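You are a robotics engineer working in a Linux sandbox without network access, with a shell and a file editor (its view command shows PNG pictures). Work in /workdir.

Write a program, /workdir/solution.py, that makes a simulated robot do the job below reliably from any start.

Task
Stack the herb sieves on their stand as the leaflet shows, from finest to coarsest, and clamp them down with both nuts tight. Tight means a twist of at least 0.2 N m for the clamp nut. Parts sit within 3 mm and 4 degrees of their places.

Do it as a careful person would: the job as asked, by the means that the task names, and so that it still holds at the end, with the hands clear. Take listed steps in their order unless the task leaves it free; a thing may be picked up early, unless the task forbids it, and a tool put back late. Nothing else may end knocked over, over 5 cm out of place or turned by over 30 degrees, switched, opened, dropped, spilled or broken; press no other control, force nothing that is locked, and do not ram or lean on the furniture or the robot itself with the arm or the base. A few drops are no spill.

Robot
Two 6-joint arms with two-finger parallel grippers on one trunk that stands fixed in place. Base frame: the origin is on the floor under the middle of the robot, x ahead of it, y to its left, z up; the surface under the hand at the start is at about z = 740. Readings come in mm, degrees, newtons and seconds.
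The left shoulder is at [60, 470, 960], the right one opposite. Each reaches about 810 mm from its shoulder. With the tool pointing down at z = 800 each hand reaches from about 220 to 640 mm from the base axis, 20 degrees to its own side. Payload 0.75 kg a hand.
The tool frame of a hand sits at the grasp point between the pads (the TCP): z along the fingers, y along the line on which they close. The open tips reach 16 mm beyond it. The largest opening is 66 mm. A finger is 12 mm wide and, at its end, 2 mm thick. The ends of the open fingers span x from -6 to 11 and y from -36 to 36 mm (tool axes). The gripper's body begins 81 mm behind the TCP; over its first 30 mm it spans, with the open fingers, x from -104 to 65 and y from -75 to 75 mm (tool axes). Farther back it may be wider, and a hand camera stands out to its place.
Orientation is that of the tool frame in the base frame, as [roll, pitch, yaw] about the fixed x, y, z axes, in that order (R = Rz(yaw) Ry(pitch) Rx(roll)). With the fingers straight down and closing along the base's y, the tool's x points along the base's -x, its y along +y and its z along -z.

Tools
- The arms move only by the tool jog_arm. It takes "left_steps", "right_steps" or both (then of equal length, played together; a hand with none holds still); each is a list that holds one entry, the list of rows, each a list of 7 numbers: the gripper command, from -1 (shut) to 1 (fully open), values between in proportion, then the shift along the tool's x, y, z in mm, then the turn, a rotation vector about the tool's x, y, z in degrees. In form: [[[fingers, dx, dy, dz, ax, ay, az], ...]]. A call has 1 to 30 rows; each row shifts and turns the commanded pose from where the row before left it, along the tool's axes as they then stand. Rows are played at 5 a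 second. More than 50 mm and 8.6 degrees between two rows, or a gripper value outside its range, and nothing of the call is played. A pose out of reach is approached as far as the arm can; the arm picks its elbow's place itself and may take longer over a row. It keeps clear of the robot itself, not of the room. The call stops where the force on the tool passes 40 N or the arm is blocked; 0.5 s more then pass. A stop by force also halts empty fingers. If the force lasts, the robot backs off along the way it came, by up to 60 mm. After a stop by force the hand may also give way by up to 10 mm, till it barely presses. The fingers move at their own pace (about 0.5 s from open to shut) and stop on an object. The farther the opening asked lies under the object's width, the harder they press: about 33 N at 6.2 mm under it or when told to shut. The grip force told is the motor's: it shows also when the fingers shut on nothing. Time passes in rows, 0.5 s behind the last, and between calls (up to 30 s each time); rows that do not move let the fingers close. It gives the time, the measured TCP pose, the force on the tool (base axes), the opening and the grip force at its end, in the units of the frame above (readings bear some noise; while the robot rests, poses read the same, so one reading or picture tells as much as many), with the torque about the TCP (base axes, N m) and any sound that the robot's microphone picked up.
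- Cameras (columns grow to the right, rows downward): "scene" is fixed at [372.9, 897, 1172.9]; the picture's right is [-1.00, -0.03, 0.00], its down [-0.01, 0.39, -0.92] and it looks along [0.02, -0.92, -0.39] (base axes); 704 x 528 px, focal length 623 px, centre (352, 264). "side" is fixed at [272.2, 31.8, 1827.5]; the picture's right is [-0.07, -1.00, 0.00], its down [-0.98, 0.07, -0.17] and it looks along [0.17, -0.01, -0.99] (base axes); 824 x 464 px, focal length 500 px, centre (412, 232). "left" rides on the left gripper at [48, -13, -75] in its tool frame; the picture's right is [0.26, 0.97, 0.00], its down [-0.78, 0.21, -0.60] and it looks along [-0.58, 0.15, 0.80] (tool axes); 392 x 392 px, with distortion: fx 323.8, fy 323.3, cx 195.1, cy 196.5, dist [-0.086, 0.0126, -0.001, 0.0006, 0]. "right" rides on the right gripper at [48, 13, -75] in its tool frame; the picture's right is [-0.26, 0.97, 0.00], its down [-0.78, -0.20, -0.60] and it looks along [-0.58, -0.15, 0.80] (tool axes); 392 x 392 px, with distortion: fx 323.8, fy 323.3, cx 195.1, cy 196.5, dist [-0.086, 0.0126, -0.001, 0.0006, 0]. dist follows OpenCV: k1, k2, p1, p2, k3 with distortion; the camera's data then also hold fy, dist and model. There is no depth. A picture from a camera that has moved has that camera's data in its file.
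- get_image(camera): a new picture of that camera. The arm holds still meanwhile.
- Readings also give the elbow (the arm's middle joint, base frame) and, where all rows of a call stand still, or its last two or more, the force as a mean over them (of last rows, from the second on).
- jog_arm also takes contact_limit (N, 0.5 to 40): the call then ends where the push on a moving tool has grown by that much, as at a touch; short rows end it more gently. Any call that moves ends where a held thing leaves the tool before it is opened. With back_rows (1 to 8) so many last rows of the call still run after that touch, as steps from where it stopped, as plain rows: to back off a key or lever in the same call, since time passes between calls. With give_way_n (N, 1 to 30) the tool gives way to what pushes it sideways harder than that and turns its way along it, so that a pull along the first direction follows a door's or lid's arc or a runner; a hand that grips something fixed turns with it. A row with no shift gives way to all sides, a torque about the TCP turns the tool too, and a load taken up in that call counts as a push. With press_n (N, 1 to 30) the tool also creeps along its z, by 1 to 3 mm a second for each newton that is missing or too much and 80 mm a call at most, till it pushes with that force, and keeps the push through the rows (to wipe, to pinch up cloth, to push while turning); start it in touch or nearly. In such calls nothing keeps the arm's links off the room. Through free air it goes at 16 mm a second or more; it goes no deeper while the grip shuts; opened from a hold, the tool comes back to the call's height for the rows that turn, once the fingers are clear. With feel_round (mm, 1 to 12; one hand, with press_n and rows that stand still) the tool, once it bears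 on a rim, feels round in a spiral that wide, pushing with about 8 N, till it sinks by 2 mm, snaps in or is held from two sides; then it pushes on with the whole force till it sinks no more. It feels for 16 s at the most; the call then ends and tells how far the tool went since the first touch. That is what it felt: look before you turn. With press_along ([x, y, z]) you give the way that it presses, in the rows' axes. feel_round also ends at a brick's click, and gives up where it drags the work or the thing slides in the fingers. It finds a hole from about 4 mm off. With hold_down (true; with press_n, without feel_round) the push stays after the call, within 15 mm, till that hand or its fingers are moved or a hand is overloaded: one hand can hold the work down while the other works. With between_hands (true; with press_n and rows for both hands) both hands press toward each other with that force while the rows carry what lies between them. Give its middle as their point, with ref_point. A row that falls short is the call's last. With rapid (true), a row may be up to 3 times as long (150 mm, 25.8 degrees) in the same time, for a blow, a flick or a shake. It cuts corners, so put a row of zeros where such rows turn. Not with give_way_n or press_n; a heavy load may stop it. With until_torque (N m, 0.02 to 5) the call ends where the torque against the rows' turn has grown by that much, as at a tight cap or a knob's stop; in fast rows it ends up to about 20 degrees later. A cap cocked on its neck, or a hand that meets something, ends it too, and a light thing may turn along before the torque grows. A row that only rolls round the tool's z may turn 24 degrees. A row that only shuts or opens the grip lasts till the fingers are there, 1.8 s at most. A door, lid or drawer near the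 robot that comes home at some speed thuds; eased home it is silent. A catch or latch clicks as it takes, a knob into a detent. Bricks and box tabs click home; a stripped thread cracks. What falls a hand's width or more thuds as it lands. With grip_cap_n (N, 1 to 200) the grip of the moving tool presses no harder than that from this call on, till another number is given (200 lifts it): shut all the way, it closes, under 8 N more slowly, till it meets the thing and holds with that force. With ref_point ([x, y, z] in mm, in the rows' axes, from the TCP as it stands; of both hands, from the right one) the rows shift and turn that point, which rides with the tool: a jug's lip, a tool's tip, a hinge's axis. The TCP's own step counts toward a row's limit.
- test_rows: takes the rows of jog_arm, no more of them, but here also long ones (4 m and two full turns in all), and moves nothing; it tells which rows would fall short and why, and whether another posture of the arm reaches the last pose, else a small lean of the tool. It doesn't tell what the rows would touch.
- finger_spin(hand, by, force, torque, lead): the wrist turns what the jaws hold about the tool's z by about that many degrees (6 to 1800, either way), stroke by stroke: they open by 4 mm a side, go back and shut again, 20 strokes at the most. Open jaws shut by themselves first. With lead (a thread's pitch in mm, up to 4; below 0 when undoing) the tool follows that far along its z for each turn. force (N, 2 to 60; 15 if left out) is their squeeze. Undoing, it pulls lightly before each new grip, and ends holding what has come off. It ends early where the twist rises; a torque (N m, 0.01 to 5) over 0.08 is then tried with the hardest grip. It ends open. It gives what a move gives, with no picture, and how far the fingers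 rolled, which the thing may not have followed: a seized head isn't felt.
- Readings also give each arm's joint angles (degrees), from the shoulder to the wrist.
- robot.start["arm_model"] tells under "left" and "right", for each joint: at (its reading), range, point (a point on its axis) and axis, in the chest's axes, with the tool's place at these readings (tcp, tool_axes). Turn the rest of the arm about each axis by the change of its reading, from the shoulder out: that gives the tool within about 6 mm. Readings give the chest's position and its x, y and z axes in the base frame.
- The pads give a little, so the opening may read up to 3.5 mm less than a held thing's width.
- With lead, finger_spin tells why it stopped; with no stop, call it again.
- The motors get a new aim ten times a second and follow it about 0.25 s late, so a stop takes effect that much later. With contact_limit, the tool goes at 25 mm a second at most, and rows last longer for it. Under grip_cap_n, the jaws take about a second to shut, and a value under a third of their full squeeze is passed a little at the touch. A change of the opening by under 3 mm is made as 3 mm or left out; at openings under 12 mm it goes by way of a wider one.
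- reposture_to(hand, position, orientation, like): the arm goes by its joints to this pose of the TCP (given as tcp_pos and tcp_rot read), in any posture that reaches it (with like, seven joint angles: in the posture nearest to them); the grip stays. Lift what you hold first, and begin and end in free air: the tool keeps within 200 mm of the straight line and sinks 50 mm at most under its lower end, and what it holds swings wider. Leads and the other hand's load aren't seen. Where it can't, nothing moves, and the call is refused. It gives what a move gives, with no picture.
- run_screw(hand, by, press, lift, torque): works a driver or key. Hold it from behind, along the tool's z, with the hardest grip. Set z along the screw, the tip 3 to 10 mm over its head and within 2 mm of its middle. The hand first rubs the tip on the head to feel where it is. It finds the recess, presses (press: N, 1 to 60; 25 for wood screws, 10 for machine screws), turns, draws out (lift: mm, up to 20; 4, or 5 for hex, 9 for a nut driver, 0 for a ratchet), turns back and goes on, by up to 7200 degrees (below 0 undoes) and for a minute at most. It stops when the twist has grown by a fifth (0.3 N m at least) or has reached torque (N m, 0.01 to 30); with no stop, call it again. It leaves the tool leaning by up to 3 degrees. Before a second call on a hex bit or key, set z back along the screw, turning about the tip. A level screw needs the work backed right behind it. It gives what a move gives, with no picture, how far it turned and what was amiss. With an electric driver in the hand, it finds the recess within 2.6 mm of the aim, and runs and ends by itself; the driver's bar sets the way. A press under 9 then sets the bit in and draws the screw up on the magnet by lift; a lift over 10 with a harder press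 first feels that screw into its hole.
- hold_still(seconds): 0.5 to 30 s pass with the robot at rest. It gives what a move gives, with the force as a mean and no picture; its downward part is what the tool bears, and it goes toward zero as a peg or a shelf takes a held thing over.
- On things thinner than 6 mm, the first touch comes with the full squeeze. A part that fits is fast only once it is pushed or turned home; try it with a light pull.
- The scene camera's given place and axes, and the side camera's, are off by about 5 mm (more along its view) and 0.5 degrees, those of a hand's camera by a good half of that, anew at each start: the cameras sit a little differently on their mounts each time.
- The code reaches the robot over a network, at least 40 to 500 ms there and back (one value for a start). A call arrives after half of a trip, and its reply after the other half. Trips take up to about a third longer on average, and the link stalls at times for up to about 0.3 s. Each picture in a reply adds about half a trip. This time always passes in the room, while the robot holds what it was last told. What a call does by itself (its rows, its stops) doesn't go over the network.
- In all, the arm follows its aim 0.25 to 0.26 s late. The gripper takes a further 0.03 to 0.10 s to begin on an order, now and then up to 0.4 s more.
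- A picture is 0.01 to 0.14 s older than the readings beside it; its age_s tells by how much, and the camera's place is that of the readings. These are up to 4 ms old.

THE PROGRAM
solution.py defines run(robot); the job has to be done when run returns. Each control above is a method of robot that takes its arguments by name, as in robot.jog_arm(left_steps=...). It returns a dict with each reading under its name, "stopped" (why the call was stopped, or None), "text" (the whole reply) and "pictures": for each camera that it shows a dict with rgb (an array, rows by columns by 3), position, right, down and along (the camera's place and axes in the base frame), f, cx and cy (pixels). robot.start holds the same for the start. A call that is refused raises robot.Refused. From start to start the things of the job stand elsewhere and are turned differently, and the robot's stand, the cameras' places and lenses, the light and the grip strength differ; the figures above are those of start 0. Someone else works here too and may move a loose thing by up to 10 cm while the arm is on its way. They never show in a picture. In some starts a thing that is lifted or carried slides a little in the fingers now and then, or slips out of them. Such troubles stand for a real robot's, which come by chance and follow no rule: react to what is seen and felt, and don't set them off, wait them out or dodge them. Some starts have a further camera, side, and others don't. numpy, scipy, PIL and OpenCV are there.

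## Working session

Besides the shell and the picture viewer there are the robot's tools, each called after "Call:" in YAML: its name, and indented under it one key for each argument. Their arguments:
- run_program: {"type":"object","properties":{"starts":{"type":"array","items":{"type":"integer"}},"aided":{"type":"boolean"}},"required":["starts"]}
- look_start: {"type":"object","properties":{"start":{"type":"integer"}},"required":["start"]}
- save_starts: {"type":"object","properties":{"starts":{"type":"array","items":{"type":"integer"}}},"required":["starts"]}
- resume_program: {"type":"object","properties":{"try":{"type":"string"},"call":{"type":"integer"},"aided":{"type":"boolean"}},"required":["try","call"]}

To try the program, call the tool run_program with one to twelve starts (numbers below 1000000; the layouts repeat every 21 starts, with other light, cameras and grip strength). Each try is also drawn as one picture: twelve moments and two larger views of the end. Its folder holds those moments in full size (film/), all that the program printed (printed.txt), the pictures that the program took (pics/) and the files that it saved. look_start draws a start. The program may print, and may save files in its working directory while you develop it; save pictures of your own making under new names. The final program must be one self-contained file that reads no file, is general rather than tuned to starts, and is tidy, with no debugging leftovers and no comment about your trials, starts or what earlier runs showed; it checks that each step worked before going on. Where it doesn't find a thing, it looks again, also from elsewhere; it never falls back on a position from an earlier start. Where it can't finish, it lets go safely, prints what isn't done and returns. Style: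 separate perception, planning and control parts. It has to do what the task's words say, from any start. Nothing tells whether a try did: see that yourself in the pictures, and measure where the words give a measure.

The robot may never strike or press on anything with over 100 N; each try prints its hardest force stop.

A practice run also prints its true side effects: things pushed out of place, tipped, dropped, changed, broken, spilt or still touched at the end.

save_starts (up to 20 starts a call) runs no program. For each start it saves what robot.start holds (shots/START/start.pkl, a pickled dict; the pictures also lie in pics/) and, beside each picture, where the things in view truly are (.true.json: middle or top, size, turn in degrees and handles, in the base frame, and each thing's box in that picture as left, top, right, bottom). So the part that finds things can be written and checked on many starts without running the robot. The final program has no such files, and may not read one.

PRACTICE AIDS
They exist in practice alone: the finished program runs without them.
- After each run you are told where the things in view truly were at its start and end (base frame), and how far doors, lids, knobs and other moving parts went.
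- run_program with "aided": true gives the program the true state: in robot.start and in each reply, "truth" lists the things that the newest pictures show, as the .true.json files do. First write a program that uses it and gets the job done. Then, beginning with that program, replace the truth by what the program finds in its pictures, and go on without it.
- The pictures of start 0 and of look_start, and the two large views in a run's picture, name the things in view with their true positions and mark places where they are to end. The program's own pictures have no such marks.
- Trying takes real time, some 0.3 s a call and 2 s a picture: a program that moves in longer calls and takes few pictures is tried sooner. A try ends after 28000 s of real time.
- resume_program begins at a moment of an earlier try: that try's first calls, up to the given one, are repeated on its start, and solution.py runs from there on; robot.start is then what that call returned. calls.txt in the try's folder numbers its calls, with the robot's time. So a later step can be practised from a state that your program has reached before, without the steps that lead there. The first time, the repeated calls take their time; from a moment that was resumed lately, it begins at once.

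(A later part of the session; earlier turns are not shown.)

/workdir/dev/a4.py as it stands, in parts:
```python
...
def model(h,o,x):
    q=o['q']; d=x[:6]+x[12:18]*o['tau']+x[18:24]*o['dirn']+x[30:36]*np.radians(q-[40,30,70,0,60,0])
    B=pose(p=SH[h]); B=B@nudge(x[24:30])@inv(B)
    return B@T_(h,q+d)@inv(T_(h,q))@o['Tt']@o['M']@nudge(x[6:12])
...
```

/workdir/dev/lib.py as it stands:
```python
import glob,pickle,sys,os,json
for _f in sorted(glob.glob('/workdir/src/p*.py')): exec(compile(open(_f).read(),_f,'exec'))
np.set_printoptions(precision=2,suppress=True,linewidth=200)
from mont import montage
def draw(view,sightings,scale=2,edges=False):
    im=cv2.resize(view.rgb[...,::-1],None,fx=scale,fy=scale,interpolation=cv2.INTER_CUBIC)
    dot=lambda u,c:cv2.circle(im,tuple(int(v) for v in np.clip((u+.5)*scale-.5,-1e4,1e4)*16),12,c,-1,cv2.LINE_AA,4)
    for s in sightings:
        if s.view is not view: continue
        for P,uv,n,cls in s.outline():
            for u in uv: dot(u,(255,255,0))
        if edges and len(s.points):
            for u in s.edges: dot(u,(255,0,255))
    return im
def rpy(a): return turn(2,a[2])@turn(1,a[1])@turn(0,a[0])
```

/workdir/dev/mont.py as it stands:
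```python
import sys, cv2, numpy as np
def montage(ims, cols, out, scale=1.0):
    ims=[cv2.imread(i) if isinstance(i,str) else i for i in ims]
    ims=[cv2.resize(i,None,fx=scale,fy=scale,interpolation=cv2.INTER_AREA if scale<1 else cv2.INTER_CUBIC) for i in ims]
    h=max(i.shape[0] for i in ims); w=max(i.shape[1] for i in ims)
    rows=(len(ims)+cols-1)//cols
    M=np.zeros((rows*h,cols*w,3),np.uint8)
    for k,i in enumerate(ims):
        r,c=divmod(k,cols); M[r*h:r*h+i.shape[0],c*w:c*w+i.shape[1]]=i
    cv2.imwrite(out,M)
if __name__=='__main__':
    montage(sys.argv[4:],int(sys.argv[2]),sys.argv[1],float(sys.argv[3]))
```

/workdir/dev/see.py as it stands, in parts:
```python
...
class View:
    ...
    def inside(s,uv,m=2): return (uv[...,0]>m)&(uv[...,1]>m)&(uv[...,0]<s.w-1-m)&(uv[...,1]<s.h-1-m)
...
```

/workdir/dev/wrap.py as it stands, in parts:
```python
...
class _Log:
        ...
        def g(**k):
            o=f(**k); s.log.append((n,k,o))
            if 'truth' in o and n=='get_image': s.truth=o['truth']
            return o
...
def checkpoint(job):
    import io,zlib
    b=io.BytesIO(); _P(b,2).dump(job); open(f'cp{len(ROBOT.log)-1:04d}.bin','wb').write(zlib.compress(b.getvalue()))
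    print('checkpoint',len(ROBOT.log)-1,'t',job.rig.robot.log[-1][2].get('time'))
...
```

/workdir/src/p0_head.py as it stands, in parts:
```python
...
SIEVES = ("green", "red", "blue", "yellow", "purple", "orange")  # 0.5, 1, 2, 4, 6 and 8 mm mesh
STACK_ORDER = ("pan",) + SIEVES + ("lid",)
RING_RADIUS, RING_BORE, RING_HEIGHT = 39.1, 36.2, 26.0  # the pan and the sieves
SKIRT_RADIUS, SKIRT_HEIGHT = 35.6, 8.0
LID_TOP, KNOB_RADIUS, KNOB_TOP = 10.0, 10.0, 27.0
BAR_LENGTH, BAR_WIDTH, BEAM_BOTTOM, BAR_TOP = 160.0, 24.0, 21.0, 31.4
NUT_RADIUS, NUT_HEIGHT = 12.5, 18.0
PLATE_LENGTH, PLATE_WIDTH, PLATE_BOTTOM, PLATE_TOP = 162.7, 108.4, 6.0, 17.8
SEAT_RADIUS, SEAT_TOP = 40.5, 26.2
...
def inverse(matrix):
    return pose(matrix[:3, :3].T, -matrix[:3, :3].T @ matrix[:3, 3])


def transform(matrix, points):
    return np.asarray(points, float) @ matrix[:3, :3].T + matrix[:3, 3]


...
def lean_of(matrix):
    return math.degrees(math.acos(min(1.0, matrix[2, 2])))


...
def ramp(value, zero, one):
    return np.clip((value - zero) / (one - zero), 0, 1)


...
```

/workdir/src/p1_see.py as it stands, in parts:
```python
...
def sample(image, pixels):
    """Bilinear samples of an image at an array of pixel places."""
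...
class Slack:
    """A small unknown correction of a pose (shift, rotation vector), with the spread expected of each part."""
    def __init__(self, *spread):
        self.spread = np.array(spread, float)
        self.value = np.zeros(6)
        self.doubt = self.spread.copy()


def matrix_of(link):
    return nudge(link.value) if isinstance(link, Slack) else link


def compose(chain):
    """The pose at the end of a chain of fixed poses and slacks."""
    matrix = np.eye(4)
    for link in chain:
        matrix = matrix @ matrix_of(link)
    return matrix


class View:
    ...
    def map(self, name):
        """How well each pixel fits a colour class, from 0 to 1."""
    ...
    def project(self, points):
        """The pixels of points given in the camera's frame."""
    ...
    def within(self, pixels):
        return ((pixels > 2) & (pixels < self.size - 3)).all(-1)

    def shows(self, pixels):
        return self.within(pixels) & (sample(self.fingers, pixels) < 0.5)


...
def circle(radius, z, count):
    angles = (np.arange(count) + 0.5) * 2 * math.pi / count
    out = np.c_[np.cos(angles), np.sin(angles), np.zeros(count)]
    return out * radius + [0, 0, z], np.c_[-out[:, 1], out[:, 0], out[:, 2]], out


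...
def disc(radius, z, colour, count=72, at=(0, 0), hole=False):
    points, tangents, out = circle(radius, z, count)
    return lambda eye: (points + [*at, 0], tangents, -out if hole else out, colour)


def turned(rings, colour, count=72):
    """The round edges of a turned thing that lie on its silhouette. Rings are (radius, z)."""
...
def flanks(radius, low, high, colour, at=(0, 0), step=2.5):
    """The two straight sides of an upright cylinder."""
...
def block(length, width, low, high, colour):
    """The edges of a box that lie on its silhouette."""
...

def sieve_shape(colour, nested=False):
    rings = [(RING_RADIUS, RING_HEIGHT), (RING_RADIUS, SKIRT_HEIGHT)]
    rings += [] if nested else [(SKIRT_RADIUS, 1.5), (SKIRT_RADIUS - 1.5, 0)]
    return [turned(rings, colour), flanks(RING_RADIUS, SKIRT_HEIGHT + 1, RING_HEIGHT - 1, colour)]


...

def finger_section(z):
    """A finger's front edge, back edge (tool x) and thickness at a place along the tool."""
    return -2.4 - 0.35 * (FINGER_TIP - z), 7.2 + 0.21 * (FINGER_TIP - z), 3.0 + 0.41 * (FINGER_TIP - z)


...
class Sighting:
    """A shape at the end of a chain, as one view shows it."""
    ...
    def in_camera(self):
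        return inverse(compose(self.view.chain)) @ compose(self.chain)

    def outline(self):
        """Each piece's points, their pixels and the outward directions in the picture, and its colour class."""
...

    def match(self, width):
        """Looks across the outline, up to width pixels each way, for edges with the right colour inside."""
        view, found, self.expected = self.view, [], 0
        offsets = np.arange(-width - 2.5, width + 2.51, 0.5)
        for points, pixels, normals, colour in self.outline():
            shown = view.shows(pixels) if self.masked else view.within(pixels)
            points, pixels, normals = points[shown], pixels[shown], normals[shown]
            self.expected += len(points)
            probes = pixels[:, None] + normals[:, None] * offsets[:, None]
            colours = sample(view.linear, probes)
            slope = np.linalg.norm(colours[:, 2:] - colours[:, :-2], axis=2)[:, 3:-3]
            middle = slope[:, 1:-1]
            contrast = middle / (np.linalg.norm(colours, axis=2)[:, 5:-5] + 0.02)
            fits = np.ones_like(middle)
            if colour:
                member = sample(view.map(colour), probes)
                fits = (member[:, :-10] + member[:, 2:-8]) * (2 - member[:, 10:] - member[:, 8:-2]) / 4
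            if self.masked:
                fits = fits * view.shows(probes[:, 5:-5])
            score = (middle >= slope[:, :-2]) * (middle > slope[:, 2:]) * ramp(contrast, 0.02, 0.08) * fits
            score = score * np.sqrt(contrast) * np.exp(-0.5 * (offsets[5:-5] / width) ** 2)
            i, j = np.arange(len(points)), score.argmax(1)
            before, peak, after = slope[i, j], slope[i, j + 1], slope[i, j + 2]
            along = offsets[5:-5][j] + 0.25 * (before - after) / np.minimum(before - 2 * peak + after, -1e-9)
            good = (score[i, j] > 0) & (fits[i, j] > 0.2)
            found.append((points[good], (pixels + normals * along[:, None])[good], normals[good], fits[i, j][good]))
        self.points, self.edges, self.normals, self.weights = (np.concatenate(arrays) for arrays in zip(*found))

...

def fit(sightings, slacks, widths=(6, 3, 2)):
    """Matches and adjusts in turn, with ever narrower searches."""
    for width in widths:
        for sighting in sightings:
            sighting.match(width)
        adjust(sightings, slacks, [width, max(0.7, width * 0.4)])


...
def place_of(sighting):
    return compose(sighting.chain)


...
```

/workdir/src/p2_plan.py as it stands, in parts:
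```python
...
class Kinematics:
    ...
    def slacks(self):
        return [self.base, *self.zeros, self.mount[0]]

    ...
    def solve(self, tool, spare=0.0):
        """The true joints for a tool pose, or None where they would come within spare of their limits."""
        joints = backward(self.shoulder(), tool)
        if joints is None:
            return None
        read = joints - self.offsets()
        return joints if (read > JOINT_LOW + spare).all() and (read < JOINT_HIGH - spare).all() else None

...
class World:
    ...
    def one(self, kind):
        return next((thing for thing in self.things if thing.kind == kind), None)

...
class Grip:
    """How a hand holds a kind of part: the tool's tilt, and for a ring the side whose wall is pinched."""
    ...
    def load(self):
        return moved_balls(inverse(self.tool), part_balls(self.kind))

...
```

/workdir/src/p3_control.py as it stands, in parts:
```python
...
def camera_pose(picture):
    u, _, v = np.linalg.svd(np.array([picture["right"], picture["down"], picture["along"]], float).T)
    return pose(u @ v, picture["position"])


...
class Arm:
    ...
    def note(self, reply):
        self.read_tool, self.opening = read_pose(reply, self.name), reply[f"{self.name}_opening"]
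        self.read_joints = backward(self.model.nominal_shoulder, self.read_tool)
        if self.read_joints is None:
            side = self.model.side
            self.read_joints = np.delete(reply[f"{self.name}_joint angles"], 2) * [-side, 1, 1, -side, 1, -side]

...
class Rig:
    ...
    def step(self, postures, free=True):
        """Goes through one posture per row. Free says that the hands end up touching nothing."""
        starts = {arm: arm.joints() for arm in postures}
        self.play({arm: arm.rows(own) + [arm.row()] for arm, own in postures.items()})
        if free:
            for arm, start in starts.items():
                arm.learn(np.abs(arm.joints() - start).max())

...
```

View /workdir/v/a.png

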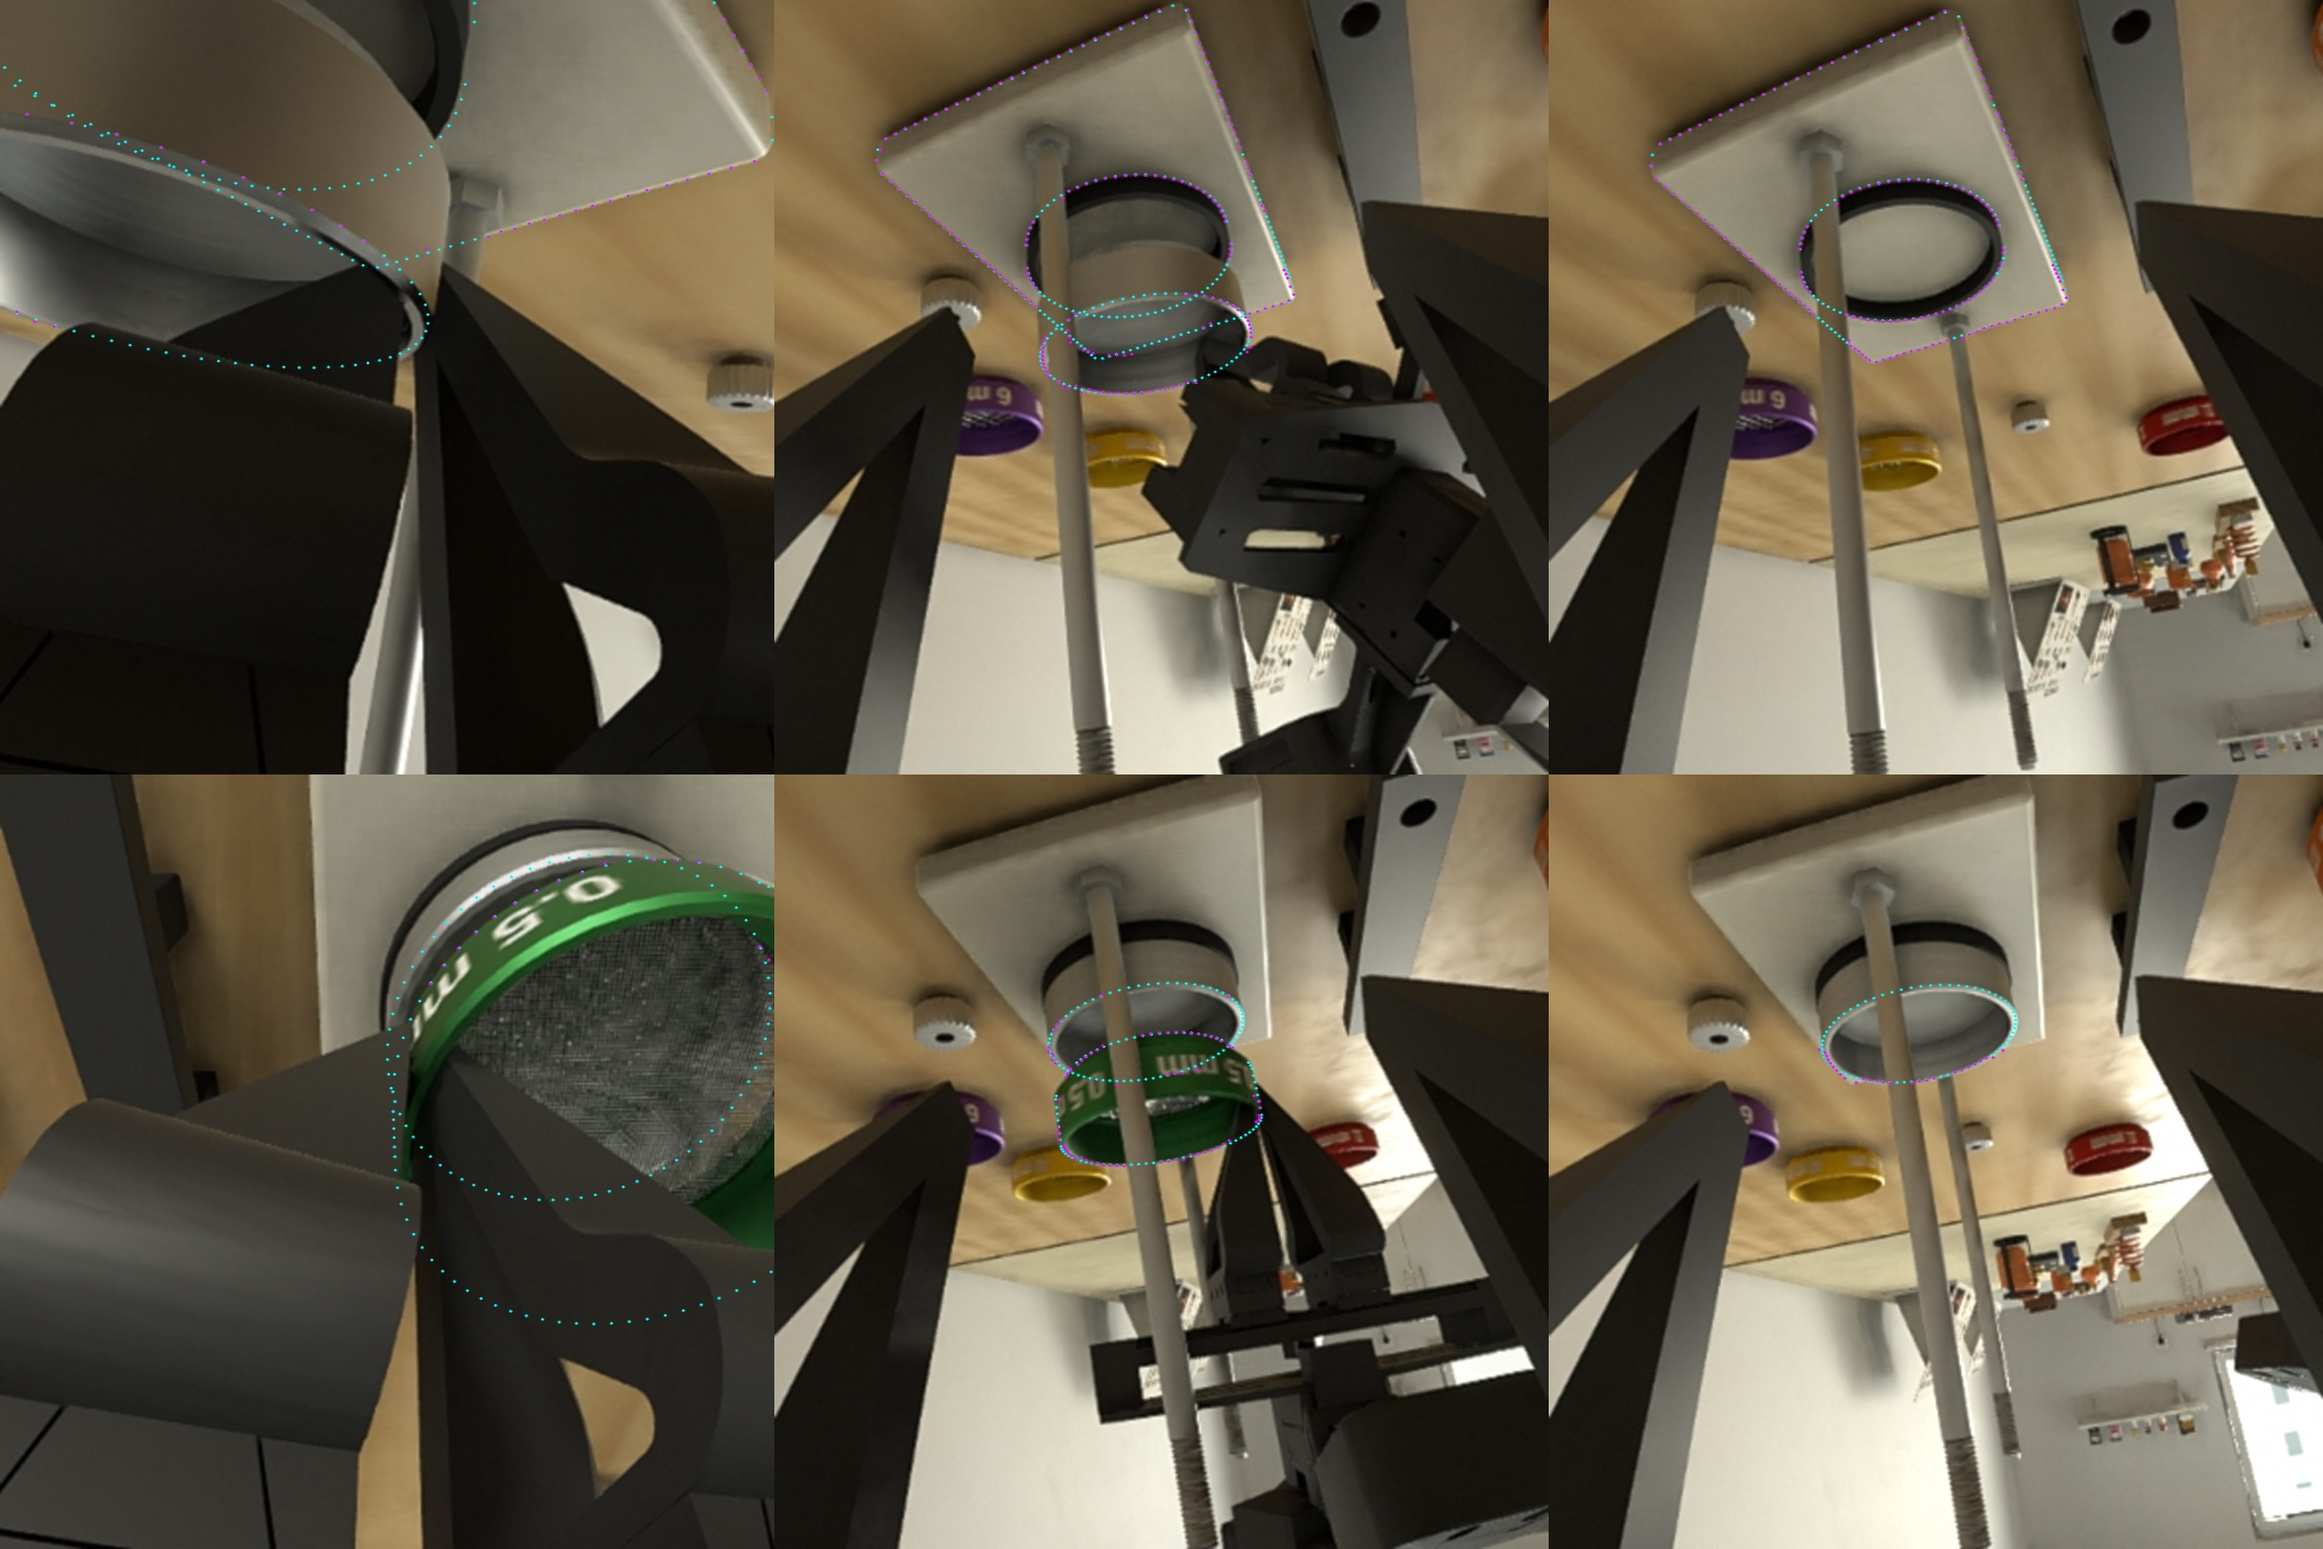

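View /workdir/v/b.png

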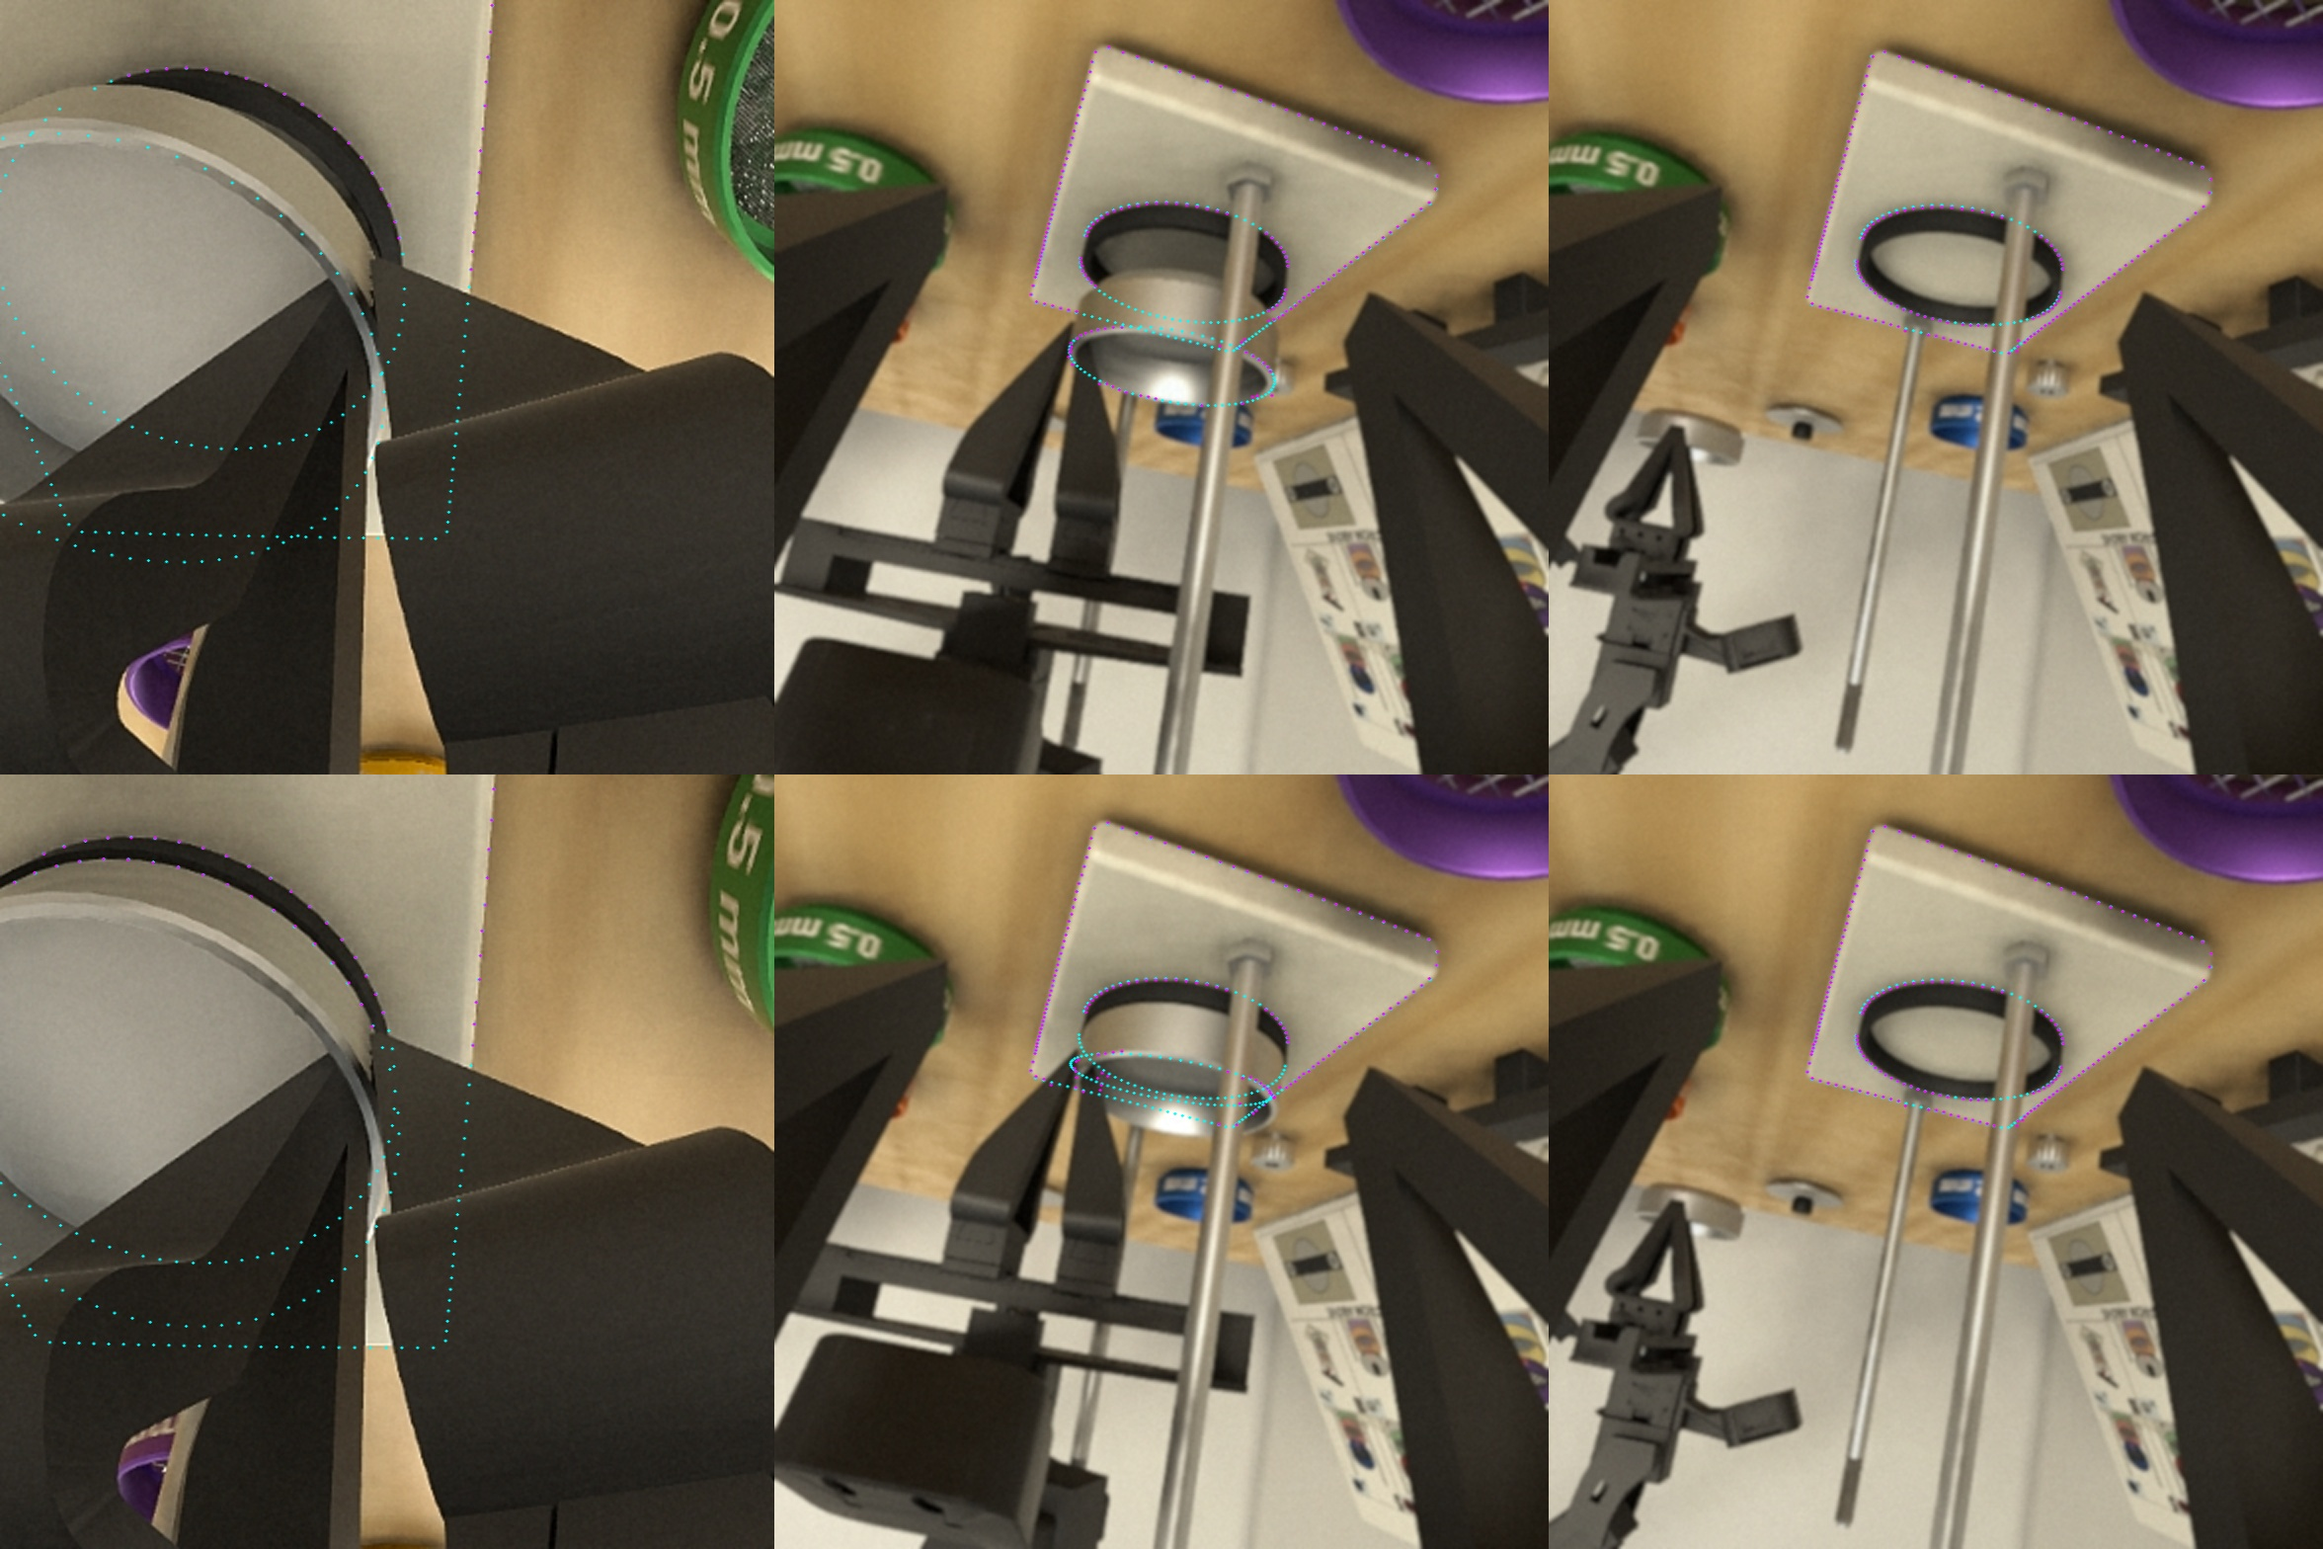

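```bash
cd /workdir; python3 - <<'EOF'
s=open('src/p1_see.py').read()
old=s[s.index('    def match(self, width):'):s.index('def fit(sightings')]
new='''    def probe(self, width):
        """Looks across the outline, up to width pixels each way, for edges with the right colour inside.

        Gives the points' pixels, and for each point and offset the exact offset, quality and contrast of an edge there.
        """
        view, pieces = self.view, []
        offsets = np.arange(-width - 2.5, width + 2.51, 0.5)
        for points, pixels, normals, colour in self.outline():
            shown = view.shows(pixels) if self.masked else view.within(pixels)
            points, pixels, normals = points[shown], pixels[shown], normals[shown]
            probes = pixels[:, None] + normals[:, None] * offsets[:, None]
            colours = sample(view.linear, probes)
            slope = np.linalg.norm(colours[:, 2:] - colours[:, :-2], axis=2)[:, 3:-3]
            before, peak, after = slope[:, :-2], slope[:, 1:-1], slope[:, 2:]
            contrast = peak / (np.linalg.norm(colours, axis=2)[:, 5:-5] + 0.02)
            quality = (peak >= before) * (peak > after) * ramp(contrast, 0.02, 0.08)
            if colour:
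                member = sample(view.map(colour), probes)
                quality = quality * (member[:, :-10] + member[:, 2:-8]) * (2 - member[:, 10:] - member[:, 8:-2]) / 4
            if self.masked:
                quality = quality * view.shows(probes[:, 5:-5])
            exact = offsets[5:-5] + np.clip(0.25 * (before - after) / np.minimum(before - 2 * peak + after, -1e-9), -0.3, 0.3)
            pieces.append((points, normals, pixels, exact, quality, contrast))
        self.points, self.normals, *found = (np.concatenate(arrays) for arrays in zip(*pieces))
        self.edges, self.expected = found[0], len(self.points)
        return found

    def match(self, width):
        """Pairs each point of the outline with the likeliest edge near it."""
        pixels, exact, quality, contrast = self.probe(width)
        best = np.arange(len(pixels)), (quality * np.sqrt(contrast) * np.exp(-0.5 * (exact / width) ** 2)).argmax(1)
        good = quality[best] > 0.15
        self.edges = (pixels + self.normals * exact[best][:, None])[good]
        self.points, self.normals, self.weights = self.points[good], self.normals[good], quality[best][good]

    def misfit(self, relative, moved=0.0):
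        return ((self.view.project(transform(relative, self.points + moved)) - self.edges) * self.normals).sum(1)

    def hits(self):
        return int((np.abs(self.misfit(self.in_camera())) < 1.2).sum()) if len(self.points) else 0

    def linearised(self, slacks):
        """The points' misfits, and how they change with each part of these slacks, counted in spreads."""
        relative = self.in_camera()
        misfit = self.misfit(relative)
        slope = np.array([self.misfit(relative, step) - misfit for step in np.eye(3) * 0.01]).T * 100
        levers, to_thing = np.zeros((6, 6 * len(slacks))), inverse(compose(self.chain))
        for sign, chain in ((1, self.chain), (-1, self.view.chain)):
            frame = to_thing
            for link in chain:
                frame = frame @ matrix_of(link)
                if isinstance(link, Slack) and link in slacks:
                    axes, lever = frame[:3, :3], np.zeros((6, 6))
                    lever[:3, :3], lever[3:, 3:], lever[:3, 3:] = axes, axes, np.radians(np.cross(frame[:3, 3], axes.T).T)
                    levers[:, 6 * slacks.index(link):][:, :6] += sign * lever * link.spread
        return misfit, np.c_[slope, np.radians(np.cross(self.points, slope))] @ levers

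    def trust(self):
        """The weight of one point. Neighbours err alike, so an outline counts for at most 40 points of 0.5 px."""
        return min(1.0, 40 / max(len(self.points), 1)) / 0.5 ** 2


def in_spreads(slacks):
    return np.concatenate([slack.value / np.maximum(slack.spread, 1e-9) for slack in slacks])


def move_slacks(slacks, step):
    for slack, part in zip(slacks, step.reshape(-1, 6)):
        slack.value = slack.value + slack.spread * part


def adjust(sightings, slacks, scales):
    """Sets the slacks so that the outlines meet the edges matched to them. One robust step for each scale (px)."""
    for scale in scales:
        normal, pull = np.eye(6 * len(slacks)), in_spreads(slacks)
        for sighting in sightings:
            if len(sighting.points):
                misfit, jacobian = sighting.linearised(slacks)
                weights = sighting.trust() * sighting.weights / (1 + (misfit / scale) ** 2) ** 2
                normal += jacobian.T @ (jacobian * weights[:, None])
                pull += jacobian.T @ (weights * misfit)
        move_slacks(slacks, -np.linalg.solve(normal, pull))


def seek(sightings, slacks, width, scatter=1.0, trials=300):
    """Tries many settings of the slacks, so as not to settle on the wrong one of several like edges."""
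    jacobians, nearest, qualities, trusts = [], [], [], []
    for sighting in sightings:
        _, exact, quality, contrast = sighting.probe(width)
        if sighting.expected:
            quality = quality * ramp(contrast, -0.15, 0.25)
            distance = np.abs(np.arange(-width, width + 0.1, 0.5)[:, None] - exact[:, None])
            best = (quality[:, None] / (1 + distance ** 2)).argmax(2)
            jacobians.append(sighting.linearised(slacks)[1])
            nearest.append(np.take_along_axis(exact, best, 1))
            qualities.append(np.take_along_axis(quality, best, 1))
            trusts.append(np.full(sighting.expected, sighting.trust()))
    if not jacobians:
        return
    jacobian, nearest, quality, trust = (np.concatenate(arrays) for arrays in (jacobians, nearest, qualities, trusts))
    start = in_spreads(slacks)
    steps = np.random.default_rng(0).normal(size=(trials, len(start))) * np.linspace(0, 1.5 * scatter, trials)[:, None]
    solver = np.linalg.inv(0.5 * jacobian.T @ (jacobian * trust[:, None]) + np.eye(len(start)))
    for scale in np.geomspace(width / 3, 0.9, 16):
        offsets = steps @ jacobian.T
        cells = np.arange(len(trust)), np.clip(np.round(2 * (offsets + width)).astype(int), 0, nearest.shape[1] - 1)
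        misfit = nearest[cells] - offsets
        weights = trust * quality[cells] / (1 + (misfit / scale) ** 2) ** 2
        steps += ((weights * misfit) @ jacobian - start - steps) @ solver
    move_slacks(slacks, steps[(0.5 * weights.sum(1) - 0.5 * ((start + steps) ** 2).sum(1)).argmax()])


'''
s=s.replace(old,new).replace("        self.doubt = self.spread.copy()\n","")
old=s[s.index('def sieve_shape('):s.index('def finger_section')]
new='''def near_arc(radius, z, colour, count=72):
    """The half of a round edge under a wall that faces the camera."""
    points, tangents, out = circle(radius, z, count)

    def piece(eye):
        facing = ((eye - points) * out).sum(1) > 0
        return points[facing], tangents[facing], out[facing], colour
    return piece


def ring_edges(colour):
    """All the edges of a sieve or the pan that show from near by, above its skirt."""
    return [disc(RING_RADIUS, RING_HEIGHT, colour), near_arc(RING_RADIUS, SKIRT_HEIGHT, colour),
            flanks(RING_RADIUS, SKIRT_HEIGHT + 1, RING_HEIGHT - 1, colour, step=1.5), disc(RIM_INSIDE, RING_HEIGHT, None)]


SIEVE_PROFILE = [(RING_RADIUS, RING_HEIGHT), (RING_RADIUS, SKIRT_HEIGHT), (SKIRT_RADIUS, 1.5), (SKIRT_RADIUS - 1.5, 0)]
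SHAPES = {  # the outlines by which things are found on the table
    **{colour: [turned(SIEVE_PROFILE, colour), flanks(RING_RADIUS, SKIRT_HEIGHT + 1, RING_HEIGHT - 1, colour)] for colour in SIEVES},
    "pan": [disc(RING_RADIUS, RING_HEIGHT, "grey")],
    "lid": [disc(RING_RADIUS, LID_TOP, "grey"), turned([(KNOB_RADIUS, LID_TOP), (KNOB_RADIUS, KNOB_TOP)], "dark", 24)],
    "bar": [block(BAR_LENGTH, BAR_WIDTH, BEAM_BOTTOM, BAR_TOP, "dark")],
    "nut": [disc(NUT_RADIUS, NUT_HEIGHT, "grey", 36)],
    "stand": [block(PLATE_LENGTH, PLATE_WIDTH, PLATE_BOTTOM, PLATE_TOP, "grey"),
              turned([(SEAT_RADIUS, PLATE_TOP), (SEAT_RADIUS, SEAT_TOP)], "dark")]}
DETAILS = {  # the edges by which they are measured from near by
    **SHAPES, **{colour: ring_edges(colour) for colour in SIEVES}, "pan": ring_edges(None)}


'''
s=s.replace(old,new)
open('src/p1_see.py','w').write(s)
s=open('src/p0_head.py').read().replace("RING_RADIUS, RING_BORE, RING_HEIGHT = 39.1, 36.2, 26.0","RING_RADIUS, RIM_INSIDE, RING_BORE, RING_HEIGHT = 39.1, 37.6, 36.2, 26.0"); open('src/p0_head.py','w').write(s)
EOF
cat > dev/rl.py <<'EOF'
"""Loads a logged run with the calibration of its first checkpoint."""
from lib import *
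import lib,io,zlib
NAME={'pan':'catch pan','lid':'sieve lid','bar':'clamp bar','nut':'clamp nut','stand':'sieve stand',**{c:c+' sieve' for c in SIEVES}}
MID={'pan':13,'lid':13.5,'bar':15.5,'nut':9,'stand':107,**{c:13 for c in SIEVES}}
class U(pickle.Unpickler):
    def persistent_load(s,i): return None if i=='robot' else lib.__dict__[i[2:]]
def cp(path): return U(io.BytesIO(zlib.decompress(open(path,'rb').read()))).load()
class Run:
    def __init__(s,run,base=None):
        s.dir=f'/workdir/runs/{run}'; s.log=pickle.load(open(s.dir+'/log.pkl','rb'))
        s.job=cp(base or sorted(glob.glob(s.dir+'/cp*.bin'))[0])
        s.reports=[(int(f[1:5]),*f[6:-4].split('_')) for f in sorted(os.listdir(s.dir)) if f.endswith('.jpg')]
    def view(s,i):
        n,k,o=s.log[i]; assert n=='get_image'; rd=next(o for _,_,o in s.log[i::-1] if 'left_tcp_pos' in o)
        a=s.job.arms[k['camera']=='right']; a.note(rd); a.play=None; p=o['pictures'][a.name]
        v=s.job.rig.view(a,(p,a.chain(camera_pose(p)@inverse(a.model.mount[1])),a.opening)); v.arm=a; v.truth=o.get('truth',[]); return v
    def true(s,i,kind,near=None):
        for n,k,o in s.log[i::-1]:
            T=[t for t in o.get('truth',[]) if t['name']==NAME[kind]] if n in('get_image','start') else []
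            if T: return T[0] if near is None else min(T,key=lambda t:np.linalg.norm(near-t['centre']))
def mid(kind,place): return transform(place,[0,0,MID[kind]])
EOF
cat > dev/t5.py <<'EOF'
from rl import *
GR={'013_start2':{'pan':(41,-1),'green':(0,1)},'013_start5':{'pan':(0,-1)}}
ims=[]
for run in GR:
    R=Run(run)
    for i,tag,kind in R.reports:
        if tag!='held': continue
        own,w=R.view(i-1),R.view(i); g=Grip(kind,*GR[run][kind]); sl=Slack(2.5,.7,2.5,2,5,2)
        S=[Sighting(v,DETAILS[kind],own.hand+[sl,inverse(g.tool)]) for v in(own,w)]; slacks=[sl,own.hand[-2],w.hand[-2]]
        seek(S,slacks,20); seek(S,slacks,6,.3); fit(S,slacks,(2,2))
        t=R.true(i,kind); st=R.job.world.one('stand'); gauge=mid('stand',st.place)-R.true(i,'stand')['centre']
        print(run,i,kind,sl.value,[f'{s.hits()}/{s.expected}' for s in S],'err',mid(kind,place_of(S[0]))-t['centre']-gauge,'lean',round(lean_of(place_of(S[0])),1),t['tilt'])
        ims.append(np.hstack([draw(v,S,2,True)[:520] for v in(own,w)]))
montage([ims[k] for k in(0,2,5,9)],1,'/workdir/v/a.png',.8)
EOF
cd dev; python3 t5.py
```

```text
013_start2 68 pan [-0.37  0.73 -1.76  1.21  0.81 -0.54] ['34/43', '143/196'] err [-1.86 -2.06  0.49] lean 1.5 1
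013_start2 74 pan [-1.33  0.88 -1.23  0.75  0.9  -0.7 ] ['33/47', '131/196'] err [-1.74 -1.52  1.04] lean 0.3 1
013_start2 93 green [ 1.84  0.23 -0.44 -0.11 -0.62 -0.73] ['27/47', '101/196'] err [-0.37 -0.18  0.77] lean 1.0 1
013_start2 98 green [ 1.77  0.42  0.41 -0.31 -0.32 -0.61] ['32/47', '106/196'] err [ 0.69 -0.92 -0.74] lean 1.1 1
013_start2 101 green [ 1.9   0.19 -0.66 -0.29 -0.95 -0.77] ['29/47', '93/196'] err [ 0.12 -1.15  0.17] lean 0.4 1
013_start2 107 green [ 1.78  0.07 -0.63 -0.52 -1.15 -0.73] ['32/47', '110/196'] err [-0.06 -0.75  0.16] lean 1.3 1
013_start2 110 green [ 1.95  0.18 -0.6  -0.2  -1.23 -0.78] ['28/47', '99/196'] err [-0.05 -0.63 -0.23] lean 0.6 1
013_start2 116 green [ 1.92  0.12 -0.58 -0.34 -1.82 -0.79] ['33/48', '102/196'] err [ 0.11 -0.24  0.47] lean 0.7 0
013_start5 64 pan [ 1.61  0.21  0.9   0.32 -0.11  0.72] ['45/47', '140/196'] err [-0.07  0.13  0.73] lean 0.5 1
013_start5 76 pan [ 1.63  0.15  1.14  0.64 -0.06  0.72] ['46/47', '148/196'] err [0.2  0.77 0.21] lean 1.5 1
013_start5 79 pan [ 1.62  0.21  0.85  0.46 -0.05  0.72] ['46/47', '136/196'] err [-0.29 -0.35  0.98] lean 1.1 1
013_start5 89 pan [1.66 0.27 0.89 0.84 0.06 0.77] ['46/47', '139/196'] err [0.33 0.6  0.2 ] lean 1.6 1
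013_start5 92 pan [1.61 0.21 0.93 0.44 0.21 0.72] ['45/47', '132/196'] err [-0.46 -0.18  0.97] lean 1.2 1
013_start5 101 pan [ 1.88 -0.    1.15  0.23 -4.7   0.8 ] ['48/54', '158/196'] err [-0.62  2.78  1.74] lean 6.7 7
```

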